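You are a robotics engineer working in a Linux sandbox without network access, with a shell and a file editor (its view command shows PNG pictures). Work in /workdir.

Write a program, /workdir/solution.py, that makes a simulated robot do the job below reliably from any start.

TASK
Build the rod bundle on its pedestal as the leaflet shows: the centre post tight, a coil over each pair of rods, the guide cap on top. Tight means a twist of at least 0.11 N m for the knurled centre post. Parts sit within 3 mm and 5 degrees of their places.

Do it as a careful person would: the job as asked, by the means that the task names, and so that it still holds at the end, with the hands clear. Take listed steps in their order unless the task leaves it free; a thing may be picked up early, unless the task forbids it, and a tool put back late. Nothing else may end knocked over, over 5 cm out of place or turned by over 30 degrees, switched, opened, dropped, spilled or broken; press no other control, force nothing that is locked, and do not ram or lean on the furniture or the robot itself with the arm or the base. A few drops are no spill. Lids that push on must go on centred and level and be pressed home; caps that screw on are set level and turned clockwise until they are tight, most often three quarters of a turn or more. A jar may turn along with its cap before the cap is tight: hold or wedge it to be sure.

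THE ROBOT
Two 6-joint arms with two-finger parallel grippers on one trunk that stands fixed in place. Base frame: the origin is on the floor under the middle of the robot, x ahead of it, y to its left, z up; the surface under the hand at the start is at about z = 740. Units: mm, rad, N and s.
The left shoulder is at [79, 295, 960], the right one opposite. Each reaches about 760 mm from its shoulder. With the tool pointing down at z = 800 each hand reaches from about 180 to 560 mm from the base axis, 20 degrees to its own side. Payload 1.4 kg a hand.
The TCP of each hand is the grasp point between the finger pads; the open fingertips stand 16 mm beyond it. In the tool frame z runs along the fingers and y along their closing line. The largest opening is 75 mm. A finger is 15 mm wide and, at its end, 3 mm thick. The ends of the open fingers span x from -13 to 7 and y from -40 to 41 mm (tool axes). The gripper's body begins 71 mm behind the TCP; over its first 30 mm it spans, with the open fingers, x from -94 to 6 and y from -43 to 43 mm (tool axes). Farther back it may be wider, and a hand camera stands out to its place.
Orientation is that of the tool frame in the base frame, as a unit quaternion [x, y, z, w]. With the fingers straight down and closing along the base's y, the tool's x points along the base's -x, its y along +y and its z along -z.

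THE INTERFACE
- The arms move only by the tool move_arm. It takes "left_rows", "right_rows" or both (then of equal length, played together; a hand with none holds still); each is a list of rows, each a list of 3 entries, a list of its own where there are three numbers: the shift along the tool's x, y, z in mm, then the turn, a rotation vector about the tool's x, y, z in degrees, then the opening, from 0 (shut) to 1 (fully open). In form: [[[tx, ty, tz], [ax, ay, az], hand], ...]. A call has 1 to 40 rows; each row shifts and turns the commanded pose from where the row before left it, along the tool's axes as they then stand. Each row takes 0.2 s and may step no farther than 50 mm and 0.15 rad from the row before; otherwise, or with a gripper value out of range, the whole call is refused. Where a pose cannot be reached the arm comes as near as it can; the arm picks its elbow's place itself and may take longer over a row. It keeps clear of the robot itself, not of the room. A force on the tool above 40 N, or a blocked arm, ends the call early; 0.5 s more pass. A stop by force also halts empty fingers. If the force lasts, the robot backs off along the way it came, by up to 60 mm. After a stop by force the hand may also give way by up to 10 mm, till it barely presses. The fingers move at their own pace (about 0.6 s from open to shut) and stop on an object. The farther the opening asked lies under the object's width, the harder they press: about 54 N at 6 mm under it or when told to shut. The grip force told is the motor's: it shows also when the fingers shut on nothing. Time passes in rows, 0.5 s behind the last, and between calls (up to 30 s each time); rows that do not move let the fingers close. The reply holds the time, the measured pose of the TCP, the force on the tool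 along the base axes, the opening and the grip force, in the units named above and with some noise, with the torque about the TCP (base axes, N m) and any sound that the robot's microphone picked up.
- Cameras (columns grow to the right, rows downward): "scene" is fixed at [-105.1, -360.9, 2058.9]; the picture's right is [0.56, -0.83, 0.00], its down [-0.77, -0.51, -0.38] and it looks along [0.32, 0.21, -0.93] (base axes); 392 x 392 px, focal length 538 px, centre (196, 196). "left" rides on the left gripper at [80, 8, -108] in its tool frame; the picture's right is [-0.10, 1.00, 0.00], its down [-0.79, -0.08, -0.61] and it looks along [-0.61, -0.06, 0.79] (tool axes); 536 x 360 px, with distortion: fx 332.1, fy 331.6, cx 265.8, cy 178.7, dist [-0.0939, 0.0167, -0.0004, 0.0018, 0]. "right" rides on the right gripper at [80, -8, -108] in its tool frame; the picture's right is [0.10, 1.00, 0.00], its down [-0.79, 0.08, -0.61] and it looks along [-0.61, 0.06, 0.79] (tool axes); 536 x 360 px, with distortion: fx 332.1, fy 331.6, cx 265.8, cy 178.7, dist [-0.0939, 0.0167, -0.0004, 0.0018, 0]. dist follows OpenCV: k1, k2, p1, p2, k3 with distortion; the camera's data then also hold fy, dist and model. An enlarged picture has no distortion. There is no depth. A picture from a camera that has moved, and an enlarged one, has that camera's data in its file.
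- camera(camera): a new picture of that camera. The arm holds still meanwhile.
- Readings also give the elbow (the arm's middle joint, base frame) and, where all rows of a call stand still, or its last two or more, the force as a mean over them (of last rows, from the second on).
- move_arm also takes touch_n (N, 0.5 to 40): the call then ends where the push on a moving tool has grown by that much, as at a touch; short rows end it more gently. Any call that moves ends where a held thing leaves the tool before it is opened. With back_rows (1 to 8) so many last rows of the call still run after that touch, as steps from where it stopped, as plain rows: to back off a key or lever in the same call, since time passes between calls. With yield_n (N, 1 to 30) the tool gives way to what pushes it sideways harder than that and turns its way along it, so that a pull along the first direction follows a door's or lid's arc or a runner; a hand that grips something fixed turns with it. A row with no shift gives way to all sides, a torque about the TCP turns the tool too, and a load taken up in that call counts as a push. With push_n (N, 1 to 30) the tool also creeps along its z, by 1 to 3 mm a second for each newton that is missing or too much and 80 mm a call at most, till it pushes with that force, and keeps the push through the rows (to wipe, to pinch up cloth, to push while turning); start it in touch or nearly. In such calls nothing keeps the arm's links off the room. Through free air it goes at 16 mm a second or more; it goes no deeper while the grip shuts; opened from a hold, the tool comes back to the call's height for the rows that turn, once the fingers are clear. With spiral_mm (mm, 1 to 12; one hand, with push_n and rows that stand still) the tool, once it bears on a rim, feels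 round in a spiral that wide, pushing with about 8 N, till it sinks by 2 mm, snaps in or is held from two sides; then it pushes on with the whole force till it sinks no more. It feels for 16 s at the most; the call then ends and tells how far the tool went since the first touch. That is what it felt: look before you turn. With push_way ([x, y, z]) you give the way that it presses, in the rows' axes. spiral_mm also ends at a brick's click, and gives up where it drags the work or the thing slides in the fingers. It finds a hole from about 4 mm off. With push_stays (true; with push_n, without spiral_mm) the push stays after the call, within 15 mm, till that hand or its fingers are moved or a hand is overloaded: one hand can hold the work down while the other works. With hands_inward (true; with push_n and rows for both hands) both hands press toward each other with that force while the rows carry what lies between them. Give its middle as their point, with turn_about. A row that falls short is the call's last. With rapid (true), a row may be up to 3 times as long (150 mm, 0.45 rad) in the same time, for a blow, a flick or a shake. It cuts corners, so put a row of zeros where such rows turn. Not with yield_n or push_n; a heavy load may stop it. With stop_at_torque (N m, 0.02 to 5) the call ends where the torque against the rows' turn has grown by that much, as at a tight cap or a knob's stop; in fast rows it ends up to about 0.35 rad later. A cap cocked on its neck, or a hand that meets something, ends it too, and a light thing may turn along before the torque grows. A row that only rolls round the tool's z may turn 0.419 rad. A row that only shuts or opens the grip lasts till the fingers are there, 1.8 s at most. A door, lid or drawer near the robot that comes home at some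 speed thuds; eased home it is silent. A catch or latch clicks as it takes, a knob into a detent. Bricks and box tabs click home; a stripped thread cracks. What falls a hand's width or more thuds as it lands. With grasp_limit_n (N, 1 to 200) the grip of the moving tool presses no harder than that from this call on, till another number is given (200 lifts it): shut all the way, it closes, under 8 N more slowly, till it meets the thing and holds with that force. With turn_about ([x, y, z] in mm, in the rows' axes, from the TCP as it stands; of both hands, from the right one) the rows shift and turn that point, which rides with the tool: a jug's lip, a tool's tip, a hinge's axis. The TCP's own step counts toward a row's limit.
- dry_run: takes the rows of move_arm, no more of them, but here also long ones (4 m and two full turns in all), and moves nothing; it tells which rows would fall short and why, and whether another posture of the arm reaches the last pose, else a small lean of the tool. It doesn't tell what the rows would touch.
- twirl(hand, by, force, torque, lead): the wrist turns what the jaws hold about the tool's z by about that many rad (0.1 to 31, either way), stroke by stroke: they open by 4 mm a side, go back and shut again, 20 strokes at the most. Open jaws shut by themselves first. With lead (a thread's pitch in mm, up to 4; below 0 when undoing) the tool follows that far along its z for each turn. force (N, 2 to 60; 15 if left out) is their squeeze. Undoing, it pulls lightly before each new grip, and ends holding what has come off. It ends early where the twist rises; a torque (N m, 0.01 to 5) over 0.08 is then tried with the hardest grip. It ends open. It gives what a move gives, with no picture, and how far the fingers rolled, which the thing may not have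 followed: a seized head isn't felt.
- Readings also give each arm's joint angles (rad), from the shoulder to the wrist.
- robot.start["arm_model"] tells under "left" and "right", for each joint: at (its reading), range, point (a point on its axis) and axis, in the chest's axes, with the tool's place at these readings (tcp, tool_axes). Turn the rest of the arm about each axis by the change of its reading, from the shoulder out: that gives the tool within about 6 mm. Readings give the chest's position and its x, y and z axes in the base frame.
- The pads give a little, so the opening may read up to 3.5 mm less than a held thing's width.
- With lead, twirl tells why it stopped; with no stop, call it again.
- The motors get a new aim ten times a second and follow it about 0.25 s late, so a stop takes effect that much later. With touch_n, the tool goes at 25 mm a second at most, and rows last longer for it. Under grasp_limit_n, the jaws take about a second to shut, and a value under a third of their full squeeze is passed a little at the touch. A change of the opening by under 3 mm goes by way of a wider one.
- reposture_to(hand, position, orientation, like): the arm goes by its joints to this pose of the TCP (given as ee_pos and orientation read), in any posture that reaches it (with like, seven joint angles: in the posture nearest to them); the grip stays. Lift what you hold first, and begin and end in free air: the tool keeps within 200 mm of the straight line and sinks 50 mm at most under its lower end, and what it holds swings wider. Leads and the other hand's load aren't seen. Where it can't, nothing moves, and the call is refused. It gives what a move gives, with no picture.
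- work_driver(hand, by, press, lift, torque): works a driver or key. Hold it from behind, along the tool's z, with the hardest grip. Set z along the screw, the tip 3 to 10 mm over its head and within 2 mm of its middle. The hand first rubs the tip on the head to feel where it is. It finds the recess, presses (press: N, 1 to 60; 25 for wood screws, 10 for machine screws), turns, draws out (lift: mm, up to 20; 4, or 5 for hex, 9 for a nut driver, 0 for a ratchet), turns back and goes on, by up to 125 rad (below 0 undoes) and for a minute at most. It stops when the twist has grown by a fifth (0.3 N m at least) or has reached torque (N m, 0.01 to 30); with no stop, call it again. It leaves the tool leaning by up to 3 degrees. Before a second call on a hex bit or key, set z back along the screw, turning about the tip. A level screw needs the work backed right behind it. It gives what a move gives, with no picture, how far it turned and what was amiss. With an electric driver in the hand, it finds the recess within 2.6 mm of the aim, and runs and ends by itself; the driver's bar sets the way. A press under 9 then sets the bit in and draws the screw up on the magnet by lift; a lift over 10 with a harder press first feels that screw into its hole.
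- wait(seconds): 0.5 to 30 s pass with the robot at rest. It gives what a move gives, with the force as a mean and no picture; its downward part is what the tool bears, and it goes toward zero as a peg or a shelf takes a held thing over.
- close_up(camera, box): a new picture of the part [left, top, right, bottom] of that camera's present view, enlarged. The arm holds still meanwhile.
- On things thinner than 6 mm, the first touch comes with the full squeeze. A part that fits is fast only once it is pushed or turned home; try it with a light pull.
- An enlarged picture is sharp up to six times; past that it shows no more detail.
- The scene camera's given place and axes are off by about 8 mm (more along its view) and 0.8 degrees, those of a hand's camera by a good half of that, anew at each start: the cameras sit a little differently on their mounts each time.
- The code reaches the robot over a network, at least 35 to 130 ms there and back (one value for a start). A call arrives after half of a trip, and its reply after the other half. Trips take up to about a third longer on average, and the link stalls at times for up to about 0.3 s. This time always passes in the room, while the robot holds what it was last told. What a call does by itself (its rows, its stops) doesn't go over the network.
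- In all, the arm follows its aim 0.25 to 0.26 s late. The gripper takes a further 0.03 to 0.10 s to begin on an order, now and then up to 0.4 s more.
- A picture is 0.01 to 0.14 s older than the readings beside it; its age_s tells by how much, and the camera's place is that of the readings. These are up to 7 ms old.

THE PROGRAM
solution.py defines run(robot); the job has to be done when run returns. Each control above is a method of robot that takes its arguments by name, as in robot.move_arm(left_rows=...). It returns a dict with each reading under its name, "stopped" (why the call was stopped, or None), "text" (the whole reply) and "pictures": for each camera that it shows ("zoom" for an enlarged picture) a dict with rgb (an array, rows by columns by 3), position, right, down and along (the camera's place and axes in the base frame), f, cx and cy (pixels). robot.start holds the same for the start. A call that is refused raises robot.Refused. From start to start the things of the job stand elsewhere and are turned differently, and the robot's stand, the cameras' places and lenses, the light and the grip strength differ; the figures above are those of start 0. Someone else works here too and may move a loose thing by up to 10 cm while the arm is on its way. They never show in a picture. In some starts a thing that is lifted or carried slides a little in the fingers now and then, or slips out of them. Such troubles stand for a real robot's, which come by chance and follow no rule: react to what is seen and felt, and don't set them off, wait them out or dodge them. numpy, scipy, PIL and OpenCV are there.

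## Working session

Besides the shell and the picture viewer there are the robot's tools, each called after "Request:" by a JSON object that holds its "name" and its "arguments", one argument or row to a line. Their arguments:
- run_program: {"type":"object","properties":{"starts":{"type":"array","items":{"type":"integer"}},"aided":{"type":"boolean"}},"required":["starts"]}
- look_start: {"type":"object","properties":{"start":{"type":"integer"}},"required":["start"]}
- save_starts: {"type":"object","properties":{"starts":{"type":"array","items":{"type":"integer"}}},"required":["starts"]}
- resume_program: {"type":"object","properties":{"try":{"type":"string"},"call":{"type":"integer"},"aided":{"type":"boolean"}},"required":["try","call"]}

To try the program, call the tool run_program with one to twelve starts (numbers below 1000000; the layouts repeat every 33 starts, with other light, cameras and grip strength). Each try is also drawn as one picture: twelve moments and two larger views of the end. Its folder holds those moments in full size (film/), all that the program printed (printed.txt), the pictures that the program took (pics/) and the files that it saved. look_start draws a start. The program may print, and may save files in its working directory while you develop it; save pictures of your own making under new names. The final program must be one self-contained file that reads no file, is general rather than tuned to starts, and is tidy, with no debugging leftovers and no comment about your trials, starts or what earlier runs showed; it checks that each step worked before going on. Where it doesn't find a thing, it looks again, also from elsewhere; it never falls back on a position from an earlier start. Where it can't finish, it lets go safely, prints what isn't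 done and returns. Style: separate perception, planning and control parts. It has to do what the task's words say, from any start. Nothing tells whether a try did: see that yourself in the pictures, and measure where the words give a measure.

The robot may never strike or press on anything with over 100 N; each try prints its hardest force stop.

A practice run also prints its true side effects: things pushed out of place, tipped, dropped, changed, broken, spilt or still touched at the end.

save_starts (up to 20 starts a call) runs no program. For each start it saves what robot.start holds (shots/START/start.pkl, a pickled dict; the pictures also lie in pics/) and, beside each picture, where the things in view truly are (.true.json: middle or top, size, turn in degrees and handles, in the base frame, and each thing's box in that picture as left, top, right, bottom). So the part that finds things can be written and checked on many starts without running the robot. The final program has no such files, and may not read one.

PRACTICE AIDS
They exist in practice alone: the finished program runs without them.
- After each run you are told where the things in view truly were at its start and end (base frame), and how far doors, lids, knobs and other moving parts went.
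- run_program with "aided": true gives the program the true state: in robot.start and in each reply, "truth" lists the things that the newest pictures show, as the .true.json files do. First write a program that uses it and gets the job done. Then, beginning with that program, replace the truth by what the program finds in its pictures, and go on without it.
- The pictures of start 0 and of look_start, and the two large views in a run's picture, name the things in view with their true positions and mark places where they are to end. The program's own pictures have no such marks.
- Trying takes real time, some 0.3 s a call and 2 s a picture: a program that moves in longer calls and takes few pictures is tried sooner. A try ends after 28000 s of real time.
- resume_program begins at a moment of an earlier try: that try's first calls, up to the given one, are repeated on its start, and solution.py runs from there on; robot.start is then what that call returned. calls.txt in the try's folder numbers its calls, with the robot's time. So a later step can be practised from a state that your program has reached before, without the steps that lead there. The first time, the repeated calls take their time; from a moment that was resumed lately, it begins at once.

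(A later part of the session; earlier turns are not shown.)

```bash
cd /workdir && sed -n 331,600p src/f_planning.py; cat src/g_control.py
```

```text
    q = arm.kinematics.joints(rise(heights)[:, None] @ tools)
    margin = arm.kinematics.margin(q).min(0)
    good = np.flatnonzero((margin > 0.07) & (tools[:, 2, 2] < 0.1))
    spheres = hand_spheres(arm, q[:, good], opening)
    room, tight = scene.gap_to_things(spheres, [part]).min(0), gap_to_table(spheres).min(0)
    if part is not None:
        tight = np.minimum(tight, (part.distance(spheres[..., :3]) - spheres[..., 3]).min((0, 2)))
    lean = angle_between(tools[good, :3, 2], -UP)
    cost = (0.22 / margin[good]) ** 2 + 10 / np.maximum(room, 0.1) + 2 / np.maximum(tight, 0.1) + (lean / 0.8) ** 2
    costs[good] = np.where((room > 1.2) & (tight > 0.8), cost + arm.reluctance(q[-1, good]), np.inf)
    return costs[same.ravel()]


def sight_costs(scene, arm, tools, point, part=None):
    """What it costs that the camera, at each tool pose, sees a point badly or not at all."""
    cameras = tools @ arm.mount
    seen = apply(inverse(cameras), [point])[:, 0]
    ray = point + unit(cameras[:, :3, 3] - point)[:, None] * np.arange(20, 130, 6)[:, None]
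    gaps = scene.gap_to_things(np.concatenate([ray, 0 * ray[..., :1]], -1), [part])
    upward = -seen[:, 1] / seen[:, 2]
    return np.interp(upward, (0.25, 0.45, 0.5, 0.56, 0.8), (0, 1, 2, 7, 9)) + 0.4 * np.clip(6 - gaps, 0, 8)


def seating_costs(scene, arm, seat, frames, width):
    """Costs for each way to hold a part, each like turn of its seat, and each drop."""
    tools = (seat.pose @ seat.shape.alike @ frames[:, None]).reshape(-1, 4, 4)
    costs = np.stack([working_costs(scene, arm, tools, np.array([drop, seat.clear_height(drop)]), width + RELEASE)
                      + (drop / 30) ** 2 for drop in seat.drops], -1)
    good = np.isfinite(costs).any(1)
    mouth = apply(seat.pose, seat.shape.foot + UP * seat.entry)
    lever = distance(apply(tools[good], [-np.array(Kinematics.TCP)])[:, 0, :2], mouth[:2])
    costs[good] += (sight_costs(scene, arm, rise(seat.entry) @ tools[good], mouth) + (lever / 60) ** 2)[:, None]
    return costs.reshape(len(frames), len(seat.shape.alike), -1)


def all_grasps(arms, shape):
    return [Grasp(grip.cost, arm, frame, grip.width, Gripper.FULL)
            for arm in arms for grip in shape.grips for frame in grip.frames()]


def batches(grasps):
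    """Grasps in groups of the same arm and width, each with its frames."""
    for arm, width in {(grasp.arm, grasp.width): None for grasp in grasps}:
        batch = [grasp for grasp in grasps if grasp.arm is arm and grasp.width == width]
        yield arm, width, batch, np.array([grasp.frame for grasp in batch])


def that_take(scene, grasps, part):
    """Those of the grasps that can take a part as it lies, with the cost of that added."""
    found = []
    for arm, width, batch, frames in batches(grasps):
        openings = np.minimum(width + np.array([24, 16, 10]), Gripper.FULL)
        costs = np.array([working_costs(scene, arm, part.pose @ frames, np.array([0, 20, LIFT]), opening, part)
                          + 12 / (opening - width) for opening in openings])
        found += [replace(grasp, cost=grasp.cost + cost.min(), opening=openings[np.argmin(cost)])
                  for grasp, cost in zip(batch, costs.T) if np.isfinite(cost.min())]
    return found


def that_seat(scene, grasps, seat):
    """Those of the grasps that can bring a part to a seat, with the cost of that added."""
    found = []
    for arm, width, batch, frames in batches(grasps):
        costs = seating_costs(scene, arm, seat, frames, width).min((1, 2))
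        found += [replace(grasp, cost=grasp.cost + cost) for grasp, cost in zip(batch, costs) if np.isfinite(cost)]
    return found


def cheapest(grasps):
    return min(grasps, key=lambda grasp: grasp.cost, default=Grasp(np.inf, None, None, 0, 0))


def plan_seating(scene, arm, seat):
    """The held part, described in that like turn which suits the seat best; the drop; and their cost."""
    costs = seating_costs(scene, arm, seat, inverse(arm.held.pose)[None], arm.width)[0]
    best, drop = np.unravel_index(np.argmin(costs), costs.shape)
    alike = seat.shape.alike[best]
    both = np.kron(np.eye(2), alike[:3, :3])
    held = replace(arm.held, pose=arm.held.pose @ inverse(alike), cov=both @ arm.held.cov @ both.T)
    return held, seat.drops[drop], costs.min()


def free_spots(scene, shape, near):
    """Bare places on the table with room for a part, the nearest to a point first."""
    spots = scene.spots[scene.spots[:, 3] > shape.size / 2 + 12, :3]
    spots = spots[scene.gap_to_things(np.c_[spots, 0 * spots[:, 0] + shape.size / 2][:, None]) > 20]
    chosen = []
    for spot in spots[np.argsort(distance(spots, near))]:
        if len(chosen) < 14 and all(distance(spot, other) > 55 for other in chosen):
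            chosen.append(spot)
    return chosen


def resting_seats(scene, shape, near):
    """Where a part may be set down upright, to be taken anew."""
    if shape is ROD:
        return [Seat(ROD, rack, shift(place - UP * RACK.DEPTH), RACK.DEPTH) for rack in scene.loose(RACK)
                for place in RACK.PLACES
                if all(distance(rod.pose[:3, 3], apply(rack.pose, place)) > 25 for rod in scene.loose(ROD))]
    return [Seat(shape, None, shift(spot - shape.foot) @ turned) for spot in free_spots(scene, shape, near)
            for turned in resting(range(0, 180, 30) if shape is COIL else (0,))]


def plan_laying_down(scene, arm):
    """A pose of the tool at which the held part, however it sits in the fingers, just touches a bare spot."""
    yaw, pitch = grid(range(-150, 181, 30), range(-40, 81, 10))
    hands, spots = hand_down(yaw * DEG, pitch * DEG), free_spots(scene, arm.held.shape, arm.tool[:3, 3])[:6]
    if not spots:
        raise Setback("there is no bare spot on the table")
    parts = apply(hands, np.vstack(arm.held.pieces()))
    tools = np.array([shift(spot - np.c_[parts.mean(1)[:, :2], parts[..., 2].min(1)]) @ hands for spot in spots])
    costs = working_costs(scene, arm, tools.reshape(-1, 4, 4), np.array([0, LIFT]), arm.width + RELEASE)
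    costs += np.tile(parts.mean(1)[:, 2] - parts[..., 2].min(1), len(spots))
    if not np.isfinite(costs.min()):
        raise Setback(f"the {arm.held.shape.name} can't be laid down")
    return tools.reshape(-1, 4, 4)[np.argmin(costs)]


def plan_delivery(scene, grasps, onward, seat):
    """The best of the grasps for a seat, and the seat to go to with it: that one or a resting place.

    Onward are all the grasps that could bring a part to the seat."""
    best = cheapest(that_seat(scene, grasps, seat)), seat
    least = cheapest(onward).cost
    if best[0].cost > cheapest(grasps).cost + least + RELAY + 5:
        onward = [grasp for grasp in onward if grasp.cost < least + 4]
        rests = [(cheapest(that_take(scene, onward, Thing(seat.shape, rest.pose))).cost + RELAY, rest)
                 for rest in resting_seats(scene, seat.shape, seat.pose[:3, 3] * (0.8, 0.5, 1))]
        for cost, rest in sorted(rests, key=lambda entry: entry[0]):
            if cost + cheapest(grasps).cost + 2 < best[0].cost:
                first = cheapest(that_seat(scene, grasps, rest))
                if first.cost + cost < best[0].cost:
                    best = replace(first, cost=first.cost + cost), rest
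    return best


def can_swing(part, pad):
    """Whether a part is a lying rod that would swing upright about pads at this point of it."""
    return part.shape is ROD and part.tilt > 45 * DEG and pad[2] > 90


def plan_fetch(scene, arms, parts, seat):
    """Which of the parts to take for a seat, and how.  The last resort is a grasp to move a part to a better spot."""
    grasps = all_grasps(arms, seat.shape)
    onward = that_seat(scene, grasps, seat)
    least = cheapest(onward).cost
    options = [(cheapest(that_take(scene, onward, part)), part) for part in parts]
    for part in parts:
        if min(grasp.cost for grasp, _ in options) > least + RELAY + 8:
            possible = that_take(scene, grasps, part)
            swinging = cheapest(grasp for grasp in possible if can_swing(part, apply(grasp.frame, PAD)))
            options.append((replace(swinging, cost=swinging.cost + least), part))
            options.append((plan_delivery(scene, possible, onward, seat)[0], part))
            options.append((replace(cheapest(possible), cost=cheapest(possible).cost + 100), part))
    return min(options, key=lambda option: option[0].cost)


@dataclass
class Push:
    cost: float
    arm: "Arm"
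    touch: np.ndarray  # the pose of the tool where the fingers meet the part
    way: np.ndarray
    length: float

    def pose(self, along):
        return shift(along * self.way) @ self.touch


def plan_push(scene, arms, part, point, way, length):
    """The best way for shut fingers to push a part so far, along a level line through a point of it."""
    yaw, pitch, lean = grid(np.arange(0, 360, 20), np.arange(-45, 76, 15), np.arange(-45, 46, 15))
    hands = shift(point) @ hand_down(yaw * DEG, pitch * DEG) @ turn("x", lean * DEG) @ shift(-TIP)
    pushes = [Push(np.inf, None, None, way, length)]
    for arm in arms:
        tools = shift(-way * (part.shape.size + 20)) @ hands[arm.kinematics.margin(arm.kinematics.joints(hands)) > 0]
        fingers = arm.gripper.spheres(0.0)
        fingers = fingers[fingers[:, 2] > -15]
        for _ in range(12 if len(tools) else 0):
            centres = apply(tools, fingers[:, :3])
            gaps = part.distance(centres) - fingers[:, 3]
            tools = shift(np.outer(gaps.min(1), way)) @ tools
        if len(tools):
            contacts = centres[np.arange(len(tools)), gaps.argmin(1)]
            costs = (np.linalg.norm(np.cross(contacts - point, way), axis=1) / 2.5) ** 2 + 10 * abs(gaps.min(1))
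            costs += working_costs(scene, arm, shift(-RUN_UP * way) @ tools, np.array([0, 20, LIFT]), 0.0, part)
            costs += sight_costs(scene, arm, rise(20.0) @ shift(-RUN_UP * way) @ tools, part.middle, part)
            for along in np.linspace(0, length, 2 + int(length / 20))[1:]:
                good = np.flatnonzero(costs < 60)
                q = arm.kinematics.joints(shift(along * way) @ tools[good])
                free = scene.gap_to_things(hand_spheres(arm, q, 0.0), [part]) > 1
                costs[good] += np.where(free & (arm.kinematics.margin(q) > 0.05), 0, 60)
            if costs.min() < 60:
                pushes.append(Push(costs.min(), arm, tools[np.argmin(costs)], way, length))
    return min(pushes, key=lambda push: push.cost)


def plan_correction(scene, arms, seat, extra):
    """The push that a coil or the cap needs to sit well, if any.  A coil can't be pushed outward."""
    (farthest, most), part, offset = seat.shape.limits, seat.part, seat.offset
    if seat.shape is COIL:
        if abs(seat.skew) > most:
            end = apply(part.pose, (COIL.OUTER, -np.sign(seat.skew) * PAIR_HALF, 11 - COIL.HALF))
            return plan_push(scene, arms, part, end, -seat.pose[:3, 0], 22 * abs(seat.skew) + extra)
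        point, back = apply(part.pose, (3, 0, 11 - COIL.HALF)), -np.maximum(offset, (0, -np.inf, 0))
    else:
        point, back = apply(part.pose, -UP * CAP.DISC / 2), -offset
    if np.linalg.norm(offset) > farthest and np.linalg.norm(back) > 1:
        return plan_push(scene, arms, part, point, seat.pose[:3, :3] @ unit(back), np.linalg.norm(back) + extra)
    return None


def plan_freeing(scene, arms, part):
    """A push that takes a part away from what hems it in."""
    spheres, options = part.shape.spheres(part.pose), []
    for way in circle(1, (0, 0, 0), 12):
        gaps = scene.gap_to_things(carried(shift(np.outer(np.arange(0, 61, 4), way)), spheres + (0, 0, 3, 0)), [part])
        reach = min(distance(part.middle + 60 * way, arm.kinematics.base) for arm in arms)
        if gaps.min() > min(gaps[0], 0) - 2.5:
            options.append((3 * (gaps[0] - gaps.min()) - gaps[-1] + max(reach - 480, 0) / 5, way))
    pushes = [Push(np.inf, None, None, None, 0.0)]
    for cost, way in sorted(options, key=lambda option: option[0])[:6]:
        point = np.r_[part.middle[:2], max(part.middle[2], TABLE_Z + 6)]
        push = plan_push(scene, arms, part, point, way, 60.0)
        pushes.append(replace(push, cost=push.cost + cost))
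    return min(pushes, key=lambda push: push.cost)


def side_view(scene, arm, point, unlike=(), slant=0.7, ranges=(190, 240, 320)):
    """Joint angles for a look at a point, from other sides than the given ways of looking."""
    q, ways = viewpoints(scene, arm, point, ranges)
    if not len(q):
        raise Setback("no place to look from")
    eyes = (arm.kinematics.tool(q) @ arm.mount)[:, :3, 3]
    costs = (sum(8 * np.maximum(0.7 - angle_between(ways, way), 0) for way in unlike) + distance(eyes, point) / 80
             + 4 * abs(angle_between(ways, -UP) - slant) + 0.5 * distance(q, arm.joints) + arm.reluctance(q))
    return q[np.argmin(costs)]


def plan_look(scene, arms, parts, point, unlike):
    """The arm and the joint angles that show most of some fitted parts and of what they stand on."""
    options = [(np.inf, None, None)]
    for rank, arm in enumerate(arms):
        view, (q, _) = arm.reseat(arm.first_view, arm.joints), viewpoints(scene, arm, point, (190, 240, 300))
        for joints in spread_out(q, 40):
            view.camera = arm.kinematics.tool(joints) @ arm.mount
            counts = np.array([len(visible_edges(view.among([other for other in scene.things if other is not thing]),
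                                                 thing.shape, thing.pose)) for thing in parts + scene.bases])
            gain = np.sqrt(counts[:len(parts)].clip(0, 80)).mean() + min(counts[len(parts):].sum(), 150) / 35
            cost = (rank + 0.4 * distance(joints, arm.joints) + distance(view.eye, point) / 100 + arm.reluctance(joints)
                    + sum(6 * max(0.5 - angle_between(point - view.eye, way), 0) for way in unlike))
            options.append((cost - gain, arm, joints))
    _, arm, joints = min(options, key=lambda option: option[0])
    if arm is None:
        raise Setback("no place to look from")
    return arm, joints


def plan_stroke(scene, arms, post):
    """The longest clockwise turn that a hand can give the post: the arm, and its tool's poses in order."""
    strokes = []
    for arm in arms:
        for pitch in range(0, 41, 10):
            tools = post.pose @ replace(POST.grips[0], spins=range(360, -360, -STROKE_STEP), pitches=(pitch,)).frames()
            good = working_costs(scene, arm, tools, np.array([0, LIFT]), POST.LOOSE, post) < 7
            ends = np.flatnonzero(np.diff(np.r_[0, good, 0]))
            strokes += [(b - a - pitch / 5, arm, tools[a:b]) for a, b in zip(ends[::2], ends[1::2]) if b - a > 5]
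    if not strokes:
        raise Setback("no hand can turn the post")
    return max(strokes, key=lambda stroke: stroke[0])[1:]


# =====================================================================================
# Control
# =====================================================================================
class Stopped(Setback):
    """The robot ended a move early."""


class Arm:
    """One arm with its hand and camera.  Poses are the true ones, as far as the calibration knows them."""

    FRICTION = np.array([0.15, 0.45, 0.2, 0.25, 0.2, 0.15]) * DEG  # how far each motor trails its command
    BACKLASH = np.array([0.15, 0.03, 0.0, 0.02, 0.06, 0.07]) * DEG  # how far each link trails its motor
    STIFFNESS = np.array([80, 80, 80, 10, 10, 10]) * 1000.0         # N mm per rad

    def __init__(self, robot, side):
        self.robot, self.side = robot, side
        self.kinematics = Kinematics(side)
        self.motors, self.slack, self.lead, self.brace = None, np.zeros(6), np.zeros(6), np.zeros(6)
        self.read(robot.start)
        self.wanted = self.goal = self.joints
        self.shunned = []  # postures in which the present step has had a setback
        self.first_view = View(robot.start["pictures"][side], None)
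        self.given_mount = inverse(self.kinematics.ideal_tool(self.motors)) @ camera_pose(robot.start["pictures"][side])
        self.mount = self.given_mount
        self.gripper = Gripper(self.mount[:3, 3])
        self.opening = self.width
        self.palette = self.held = None
        self.gripped = 0.0  # the opening at which the held thing was taken
        self.bearing = 0.0  # the weight that hangs in the hand

    # ---- readings
    def read(self, reply):
        angles = np.delete(reply[self.side + "_joint angles"], 2)
        self.read_motors(pose(self.kinematics.ideal_tool(angles)[:3, :3], reply[self.side + "_ee_pos"]))
        self.width = reply[self.side + "_grip_width"]
        self.force = np.array(reply[self.side + "_wrist_force"])
        self.moment = np.array(reply[self.side + "_moment"])

    def read_motors(self, reading):
        motors = self.kinematics.ideal_joints(reading)
        if self.motors is not None:
            self.slack = np.clip(self.slack + self.motors - motors, -self.BACKLASH, self.BACKLASH)
        self.motors = motors

    @property
    def joints(self):
        return self.motors + self.slack

    @property
    def tool(self):
        return self.kinematics.tool(self.joints)

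    @property
    def load(self):
        """The held thing in the world's frame."""
        return replace(self.held, pose=self.tool @ self.held.pose)

    @property
    def holds(self):
        """Whether the fingers still have what they took."""
        return self.held is not None and self.width > 0.6 * self.gripped

    def reluctance(self, q):
        """The cost of going back to where things went wrong."""
        return sum(6 * np.exp(-(distance(q, old) / 0.35) ** 2) for old in self.shunned)

    def raised(self, swing, yaw=0.0, pitch=15 * DEG, radius=260.0, height=290.0):
        """Joint angles for the hand high over the table; swing and yaw count toward the other arm."""
        kinematics = self.kinematics
        place = kinematics.base * (1, 1, 0) + (radius, 0, TABLE_Z + height)
        q = kinematics.ideal_joints(shift(place) @ hand_down(kinematics.sign * yaw, pitch))
        return q + np.eye(6)[0] * swing

    # ---- pictures
    def look(self, point=None, mm=None):
        """A picture of the whole view, or of so many mm around a point, with the hand masked out."""
        focal, size = self.first_view.focal, np.array(self.first_view.hidden.shape[::-1])
        box = np.r_[0, 0, size]
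        if point is not None:
            local = apply(inverse(self.tool @ self.mount), point)
            flat = local[:2] / max(local[2], 1)
            centre = flat * (1 - 0.08 * min(flat @ flat, 1)) * focal + self.first_view.centre
            half = np.clip(mm * focal / max(local[2], 1) / size[1], 1 / 6, 1) * size / 2
            centre = np.clip(centre, half, size - half)
            box = np.r_[centre - half, centre + half]
        picture = self.robot.close_up(camera=self.side, box=[int(round(b)) for b in box])["pictures"]["zoom"]
        self.read_motors(camera_pose(picture) @ inverse(self.given_mount))
        return self.reseat(View(picture, None), self.joints)

    def reseat(self, view, joints):
        """A view of this hand's camera, placed by the present calibration."""
        view, tool = copy(view), self.kinematics.tool(joints)
        view.camera, view.hidden = tool @ self.mount, 0 * view.hidden
        return view.without([apply(tool, piece) for piece in self.gripper.pieces(self.width)])

    # ---- moves
    def anchor(self):
        """Takes up what the arm is off its aim, so that the next move is reckoned from where it is."""
        self.wanted = self.joints

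    def send(self, rows, may_stop=False, **options):
        for first in range(0, len(rows), 40):
            try:
                reply = self.robot.move_arm(**{self.side + "_rows": rows[first:first + 40]}, **options)
            except self.robot.Refused as refusal:
                raise Setback(f"a move was refused: {refusal}")
            self.read(reply)
            if reply["stopped"] or "short by" in reply["text"]:
                self.wanted, self.lead = self.joints, np.zeros(6)
                if may_stop:
                    return reply
                raise Stopped(reply["stopped"] or "a pose was out of reach")
        return reply

    def sag(self, q):
        """How far the soft joints give under the weight in the hand."""
        if not self.bearing:
            return np.zeros(6)
        heights = apply(self.kinematics.ideal_tool(q + 1e-4 * np.eye(7, 6)), [self.held.middle])[:, 0, 2]
        return self.bearing * (heights[:6] - heights[6]) / 1e-4 / self.STIFFNESS

    def rows(self, path, rest=0, pace=1):
        """Rows for a path of joint angles.  Each joint is led by what friction, backlash and load hold it back."""
        commands = [self.wanted + self.lead + self.brace]
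        for q in path:
            most = self.FRICTION + self.BACKLASH
            self.lead, self.wanted, self.brace = np.clip(self.lead + 2 * (q - self.wanted), -most, most), q, self.sag(q)
            commands.extend(joint_line(self.kinematics, commands[-1], q + self.lead + self.brace, 48 * pace, 0.145 * pace))
        tools = self.kinematics.ideal_tool(np.array(commands + commands[-1:] * rest))
        return [[move[:3].tolist(), (move[3:] / DEG).tolist(), float(np.clip(self.opening / Gripper.FULL, 0, 1))]
                for move in untwist(inverse(tools[:-1]) @ tools[1:])]

    def follow(self, path, rest=0, **options):
        return self.send(self.rows(path, rest, 3 if options.get("rapid") else 1), **options)

    def travel(self, scene, goal, opening=None):
        """Goes to joint angles by a free route.  The fingers may take another opening once they have room."""
        self.goal = goal
        self.anchor()
        height = height_to_clear(scene, self, self.width if opening is None else opening)
        if height:
            self.straight(rise(height) @ self.tool)
            self.anchor()
        self.opening = self.opening if opening is None else opening
        path = [self.wanted]
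        for leg in plan_route(scene, self, goal):
            for q in leg[::-1][::2][::-1]:
                path.extend(joint_line(self.kinematics, path[-1], q, 44 if self.held is None else 36, 0.14))
            path.append(path[-1])
        try:
            self.follow(path[1:])
        except Stopped:
            reached = int(np.argmin(distance(path, self.joints)))
            self.follow(path[max(reached - 4, 0):max(reached, 1)][::-1], may_stop=True)
            raise

    def straight(self, goal, step=10.0, **options):
        """Moves the tool in a straight line from where it was last sent."""
        return self.follow(tool_line(self.kinematics, self.kinematics.tool(self.wanted), goal, step), **options)

    def settle(self, goal, tolerance=1.0, point=(0, 0, 0), tries=4):
        """Corrects until a point of the tool's frame is so near its place at the goal; gives what is left."""
        for attempt in range(tries + 1):
            miss = distance(apply(self.tool, point), apply(goal, point))
            if miss < tolerance or attempt == tries:
                return miss
            self.anchor()
            self.straight(goal, 4.0)

    def peck(self, aim):
        """Brings the held thing down from a little above a pose of the tool, and presses it down lightly."""
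        depth, force = self.held.shape.peck
        start, above = self.kinematics.tool(self.wanted), rise(12.0) @ aim
        corners = [start, above, rise(-depth) @ aim]
        if start[2, 3] < above[2, 3] - 3:
            corners.insert(1, rise(above[2, 3] - start[2, 3]) @ start)
        self.bearing = self.held.shape.weight
        rows = self.rows(np.vstack([tool_line(self.kinematics, a, b, 4.1 if b is corners[-1] else 8.1)
                                    for a, b in zip(corners, corners[1:])]))
        self.bearing -= force
        self.send(rows + self.rows([self.wanted]))

    def relax(self):
        """Stops pressing on, or bearing, what the hand touches."""
        self.bearing = 0.0
        self.follow([self.joints])

    def set_opening(self, opening, **options):
        self.opening = float(opening)
        self.follow([], rest=1, **options)
```

```bash
cd /workdir && sed -n 1,340p src/h_job.py
```

```text
# =====================================================================================
# The job
# =====================================================================================
class Unfinished(Exception):
    """A step failed for good."""


class Job:
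    TIGHT = 0.25  # N m; well over the twist asked, as the reading includes the wrist's friction
    LIGHT_GRIP = 1.5  # N
    PECKS = 9
    PARK = {"left": -0.25, "right": -0.5}  # swing of each arm at rest
    TRIES = 7
    # Swing, yaw and pitch in degrees, radius and height of the poses from which a hand surveys its side.
    SURVEY = ((0, 50, 10, 300, 290), (30, 25, 20, 340, 260), (30, -75, 10, 260, 260), (0, -100, 0, 340, 260),
              (0, -50, 10, 260, 260))

    def __init__(self, robot):
        self.arms = [Arm(robot, "left"), Arm(robot, "right")]
        self.scene = Scene()
        self.pedestal = None
        self.seats = {}  # the seats of each kind of part
        self.last_place = np.array([400.0, 0.0, TABLE_Z])
        self.ways = []  # the ways of looking that were tried for the present step
        self.sweeps = {arm: 0 for arm in self.arms}

    def park(self, arm):
        goal = arm.raised(self.PARK[arm.side])
        if abs(arm.joints - goal).max() > 0.1:
            arm.travel(self.scene, goal)

    def nearest(self, point):
        """The arms, the nearest to a point first."""
        return sorted(self.arms, key=lambda arm: distance(arm.kinematics.base, point))

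    def take_over(self, arm):
        """Clears the way for one arm."""
        for other in self.arms:
            if other is not arm:
                self.park(other)

    # ---- getting to know the table
    def survey_poses(self, arm):
        """Joint angles high over one side of the table, a little different each time."""
        aside = (0, 14, -14, 28)[self.sweeps[arm] % 4]
        self.sweeps[arm] += 1
        q = np.array([arm.raised((swing + aside) * DEG, yaw * DEG, pitch * DEG, radius, height)
                      for swing, yaw, pitch, radius, height in self.SURVEY])
        return q[hand_clearance(self.scene, arm, q, Gripper.FULL) > 15]

    def sweep(self, arm):
        """Wide pictures from high up, each with its joint angles."""
        self.take_over(arm)
        shots = []
        for joints in self.survey_poses(arm):
            arm.travel(self.scene, joints, Gripper.FULL)
            shots.append((arm.look(), arm.joints))
        return shots

    def find_fingers(self, arm, shots):
        """Corrects the place of the camera on the hand by where it sees the fingers."""
        steady = copy(shots[0][0])
        steady.image = np.mean([view.image for view, _ in shots], axis=0)
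        steady.camera, steady.hidden = arm.mount, 0 * steady.hidden
        fingers = find_fingertips(steady, arm.width)
        note("fingers", fingers.score, fingers.pose[:3, 3])
        if fingers.score < 0.5:
            raise Setback(f"the {arm.side} camera doesn't show its fingers")
        arm.mount = inverse(fingers.pose) @ arm.mount

    def sight_pedestal(self, arm, view, joints, place, floors):
        seen = recognise(view, arm.palette.masks(view)["cream"], PEDESTAL, place, PEDESTAL.postures, floors, 2)
        if seen is None or seen.score < 0.7 or len(visible_edges(view, PEDESTAL, seen.pose)) < 110:
            return []
        return [Sighting(arm.kinematics, joints, replace(seen, pose=arm.mount @ inverse(view.camera) @ seen.pose))]

    def wide_views(self, shots):
        views = [(arm, arm.reseat(view, joints)) for arm in shots for view, joints in shots[arm]]
        return [(view, arm.palette.masks(view)) for arm, view in views]

    def take_stock(self, shots):
        """Lists the things that the wide pictures of both arms show."""
        views = self.wide_views(shots)
        self.scene.bounds, self.scene.spots = table_bounds(views), bare_spots(views)
        self.scene.things = [self.pedestal, find_leaflet(views)]
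        for shape in (COLLAR, POST, CAP, COIL):
            update_stock(self.scene, views, shape)
        rack = spot_rack(self.scene, views)
        if merit(rack) < 15:
            raise Setback("the rack isn't seen")
        self.scene.things += [rack, *racked_rods(rack)]

    def prepare(self):
        shots, sightings = {}, []
        for arm in self.arms:
            arm.set_opening(Gripper.FULL)
            shots[arm] = self.sweep(arm)
            arm.palette = Palette([view for view, _ in shots[arm]])
            self.find_fingers(arm, shots[arm])
            for view, joints in shots[arm]:
                view = arm.reseat(view, joints)
                for place in blob_places(view, arm.palette.masks(view)["cream"], PEDESTAL):
                    sightings += self.sight_pedestal(arm, view, joints, place, TABLE_Z + np.arange(-45, 46, 15))
        if not sightings:
            raise Setback("the pedestal isn't seen")
        self.pedestal = calibrate(sightings)
        self.take_stock(shots)
        for arm in self.arms[::-1]:
            self.take_over(arm)
            centre = self.pedestal.pose[:3, 3]
            options, _ = viewpoints(self.scene, arm, centre, (230, 280, 330), gap=38)
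            for q in spread_out(options, 7):
                arm.travel(self.scene, q)
                view = arm.look(centre, 230)
                sightings += self.sight_pedestal(arm, view, arm.joints, centre, TABLE_Z + np.arange(-15, 16, 15))
            self.pedestal = calibrate(sightings)
            note("calibrated", arm.side, len(sightings), self.pedestal)
            if sum(sighting.kinematics is arm.kinematics for sighting in sightings) < 4 or self.pedestal.score < 0.4:
                raise Setback(f"the {arm.side} camera's views of the pedestal don't agree")
        self.take_stock(shots)

    def lookouts(self, everywhere):
        """Arms and joint angles to search from: around the place of the last work, then maybe all over the table."""
        arms = self.nearest(self.last_place)
        spot = np.r_[self.last_place[:2], TABLE_Z]
        for _ in range(3):
            yield arms[0], side_view(self.scene, arms[0], spot, self.ways, 0.3, (300, 380))
            self.ways.append(spot - (arms[0].tool @ arms[0].mount)[:3, 3])
        for arm in arms if everywhere else ():
            for joints in self.survey_poses(arm):
                yield arm, joints

    def search(self, shape):
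        """Looks over the table until all parts of a kind are known."""
        views = []
        for arm, joints in self.lookouts(shape is not ROD or not self.scene.loose(ROD)):
            self.take_over(arm)
            arm.travel(self.scene, joints, Gripper.FULL)
            view = arm.look()
            note("search", view)
            views = [(view, arm.palette.masks(view))] + views[:2]
            if shape is not ROD:
                update_stock(self.scene, views[:1], shape, upset=True)
            elif len(views) > 1:
                update_rods(self.scene, views)
            if self.scene.missing(shape) <= 0:
                return

    # ---- close looks
    def among(self, view, target=None):
        """A view with all that may hide a thing in it."""
        loads = [arm.load for arm in self.arms if arm.held is not None and arm.held is not target]
        return view.among([thing for thing in self.scene.things + loads if thing is not target])

    def see(self, view, thing, mm=1.5, degrees=1.0):
        """A known thing as a view shows it."""
        seen = refit(self.among(view, thing), thing, mm, degrees)
        note("see", self.among(view, thing), seen, (replace(thing),), untwist(inverse(thing.pose) @ seen.pose))
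        return seen

    def aligned(self, view, *others):
        """A view with its camera put right by the pedestal, the collar and others, as far as it shows them."""
        view = copy(view)
        for base in [*self.scene.bases, *others]:
            seen = self.see(view, base, 1.5, 0.4)
            if seen.score > 0.6 and seen.found > 35:
                view.camera, view.exact = base.pose @ inverse(seen.pose) @ view.camera, True
        return view

    def look_aside(self, arm, point, unlike, mm, *view_options):
        """A picture of a point from a side that is new for this step."""
        self.take_over(arm)
        arm.travel(self.scene, side_view(self.scene, arm, point, [*unlike, *self.ways], *view_options), Gripper.FULL)
        view = arm.look(point, mm)
        self.ways.append(point - view.eye)
        return view

    def close_look(self, arm, part, unlike=()):
        """A view of a part, with what stands in front of it hidden, and its masks."""
        view = self.scene.unhidden(self.look_aside(arm, part.middle, unlike, 60 + 1.3 * part.shape.size), part)
        return view, arm.palette.masks(view)

    def inspect_rack(self, arm, rack, unlike):
        view = self.look_aside(arm, rack.middle + 45 * UP, unlike, 350, 0.5, (230, 280))
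        seen = find_rack(self.scene, view, arm.palette.masks(view), rack.middle, self.scene.places_taken(rack))
        note("rack", view, seen, (replace(rack),))
        if seen.score < 0.72 or seen.found < 40:
            raise Setback("the rack isn't seen clearly")
        self.scene.move_rack(rack, seen)

    def inspect_stray(self, arm, rod, unlike):
        """How a rod lies that isn't in the rack, from two sides."""
        views = [self.close_look(arm, rod, unlike) for _ in range(2)]
        known = [other for other in self.scene.things if other.shape is ROD and other is not rod]
        fits = [trace_rod(self.scene, pair, pixel) for pair in (views, views[::-1])
                for pixel in stray_noses(self.scene, *pair[0], known)[:2]]
        seen = max(fits or [Thing(ROD, rod.pose)], key=lambda fit: merit(fit) - distance(fit.middle, rod.middle) / 5)
        note("stray1", views[0][0], seen, (views, replace(rod)))
        note("stray2", views[1][0], seen)
        return seen

    def inspect_part(self, arm, part, unlike):
        """How a part lies; if one look leaves that open, from two sides."""
        shape = part.shape
        view, masks = first = self.close_look(arm, part, unlike)
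        seen = refit_nearby(view, part, 1.5, 1.5)
        note("inspect", view, seen, (replace(part),))
        for postures in (shape.postures, shape.upsets):
            if seen.score < 0.88 and len(postures):
                other = recognise(view, masks[shape.colour], shape, part.middle, postures, self.scene.floors(shape, part.middle))
                seen = max(seen, other or seen, key=merit)
                note("inspect", view, seen)
        if seen.score < 0.85 and masks[shape.colour].any():
            part.pose = seen.pose if seen.score > 0.5 else part.pose
            views = [first, self.close_look(arm, part)]
            fits = [fit_in_all([view for view, _ in views], seen)]
            if fits[0].score < 0.85:
                fits.append(recognise_anyhow(views, shape, seen.middle) or fits[0])
            seen = max(fits, key=merit)
            note("inspect1", views[0][0], seen)
            note("inspect2", views[1][0], seen)
        return seen

    def inspect(self, arm, part, unlike):
        """Finds out from close by how a part lies.  For a rod in the rack, the rack tells that."""
        holder = self.scene.holder(part)
        if holder is not part:
            return self.inspect_rack(arm, holder, unlike)
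        seen = (self.inspect_stray if part.shape is ROD else self.inspect_part)(arm, part, unlike)
        if seen.score < 0.5:
            self.scene.forget(part)
            raise Setback(f"the {part.shape.name} isn't where it was")
        part.pose, part.cov, part.score, part.inspected = seen.pose, seen.cov, seen.score, True

    def check_hold(self, arm, view):
        """Measures how the part sits in the hand."""
        if not arm.holds:
            raise Setback(f"the {arm.held.shape.name} slipped out of the fingers")
        before = arm.held
        arm.held = fit_held(self.among(view, arm.held), arm.palette.masks(view), arm.tool, arm.held)
        note("held", self.among(view, arm.held), arm.load, (arm.tool, before), untwist(shift(-PAD) @ arm.held.pose @ inverse(before.pose) @ shift(PAD)))

    def confirm(self, view, seat):
        """Brings the pose of a part up to date, if the view shows it in its seat."""
        part = seat.part
        seen = refit(self.among(view, part), part, 0.2, 0.2)
        note("confirm", self.among(view, part), seen, untwist(inverse(seat.pose) @ seen.pose), float(np.sqrt(seen.cov[5, 5]) / DEG), view.exact)
        in_place = seen.tilt < 4 * DEG and abs(seat.height(seen)) < 2.5 and distance(seen.pose[:3, 3], seat.pose[:3, 3]) < 5
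        if in_place and seen.score > 0.6 and seen.found > 20 and (view.exact or not part.shape.limits):
            part.pose, part.cov, part.score = seen.pose, seen.cov, seen.score

    def review(self, seats, arm=None):
        """Looks from several sides until it is known how each part sits; gives the seats where none is seen."""
        ways = []
        while len(ways) < 4 + len(seats) and not all(seat.measured for seat in seats):
            parts = [seat.part for seat in seats if not seat.measured]
            point = (np.mean([part.middle for part in parts], axis=0) + seats[0].base.middle) / 2
            arms = sorted(self.nearest(point), key=lambda other: other is not arm)
            arm, joints = plan_look(self.scene, arms, parts, point, ways)
            self.take_over(arm)
            arm.travel(self.scene, joints)
            view = self.aligned(arm.look(point, 190))
            ways.append(point - view.eye)
            for seat in seats:
                self.confirm(view, seat)
        return [seat for seat in seats if not seat.part.score]

    # ---- taking a part
    def choose(self, seat):
        """The loose part that is best taken for a seat, seen from close by, and the way to take it."""
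        shape, scene = seat.shape, self.scene
        if scene.missing(shape) > 0:
            self.search(shape)
        if not scene.loose(shape):
            raise Setback(f"no {shape.name} is to be seen")
        while True:
            parts = sorted(scene.loose(shape), key=lambda part: scene.holder(part) is not part)
            grasp, part = plan_fetch(scene, self.arms, parts, seat)
            self.last_place = part.middle
            if part.inspected:
                break
            eyes = [(rise(LIFT) @ part.pose @ grasp.frame @ grasp.arm.mount)[:3, 3]] if grasp.arm else []
            self.inspect(grasp.arm or self.nearest(part.middle)[0], part, [part.middle - eye for eye in eyes])
        if grasp.arm is None and scene.holder(part) is part:
            self.push(plan_freeing(scene, self.arms, part), part)
            scene.things.remove(part)
        if grasp.arm is None:
            raise Setback(f"the {shape.name} can't be taken as it lies")
        return grasp, part

    def push(self, push, part):
        """Pushes a part with shut fingers, aiming by a look from just above."""
        arm = push.arm
        if arm is None:
            raise Setback(f"the {part.shape.name} is out of the fingers' reach")
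        self.take_over(arm)
        note("push", arm.side, push.cost, push.way, push.length, push.touch[:3, 2], push.touch[:3, 0])
        arm.travel(self.scene, arm.kinematics.joints(rise(LIFT) @ push.pose(-RUN_UP)), 0.0)
        arm.anchor()
        arm.straight(rise(20.0) @ push.pose(-RUN_UP), rest=2)
        view = arm.look(part.middle, 150)
        drift = view.camera @ inverse(self.aligned(view, part).camera)
        push = replace(push, touch=shift(apply(drift, part.middle) - part.middle) @ push.touch)
        arm.straight(push.pose(-RUN_UP), 6.0)
        arm.settle(push.pose(-RUN_UP), 1.0, TIP, 2)
        arm.straight(push.pose(push.length), max(2.0, push.length / 8))
        arm.settle(push.pose(push.length), 1.2, TIP, 1)
        note("pushed", apply(arm.tool, TIP) - apply(push.pose(push.length), TIP), arm.force)
        arm.anchor()
        arm.straight(push.pose(push.length - RUN_UP - 2), 4.0)
        arm.straight(rise(LIFT) @ arm.tool)

    def take(self, grasp, part):
        arm, shape = grasp.arm, part.shape
        self.take_over(arm)
        note("grasp", grasp, part)
        arm.travel(self.scene, arm.kinematics.joints(rise(LIFT) @ part.pose @ grasp.frame), grasp.opening)
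        view = self.among(arm.look(part.middle, 30 + shape.size), part)
        seen = refit_nearby(view, part, 1.5, 1.0)
        note("above", view, seen, (replace(part),), untwist(inverse(part.pose) @ seen.pose))
        if seen.score < (0.5 if self.scene.letdowns(part) else 0.72):
            self.scene.distrust(part)
            raise Setback(f"the {shape.name} isn't seen where it was")
        part.pose, part.cov, part.inspected = seen.pose, seen.cov, False
        goal = part.pose @ grasp.frame
        arm.anchor()
        arm.straight(rise(20.0) @ goal)
        arm.straight(goal, 6.0)
        miss = arm.settle(goal, 2.0, PAD, 2)
        if shape is ROD and part.tilt > 80 * DEG:
            arm.straight(rise(-5.0) @ arm.kinematics.tool(arm.wanted))
        arm.set_opening(0, grasp_limit_n=200)
        note("closed", miss, arm.width, untwist(inverse(goal) @ arm.tool))
        if abs(arm.width + 1 - grasp.width) > 3:
            arm.set_opening(grasp.opening)
            raise Setback(f"the fingers missed the {shape.name}")
        self.scene.things.remove(part)
        arm.held, arm.gripped = pinched(shape, inverse(arm.tool) @ part.pose, grasp.frame), arm.width
```

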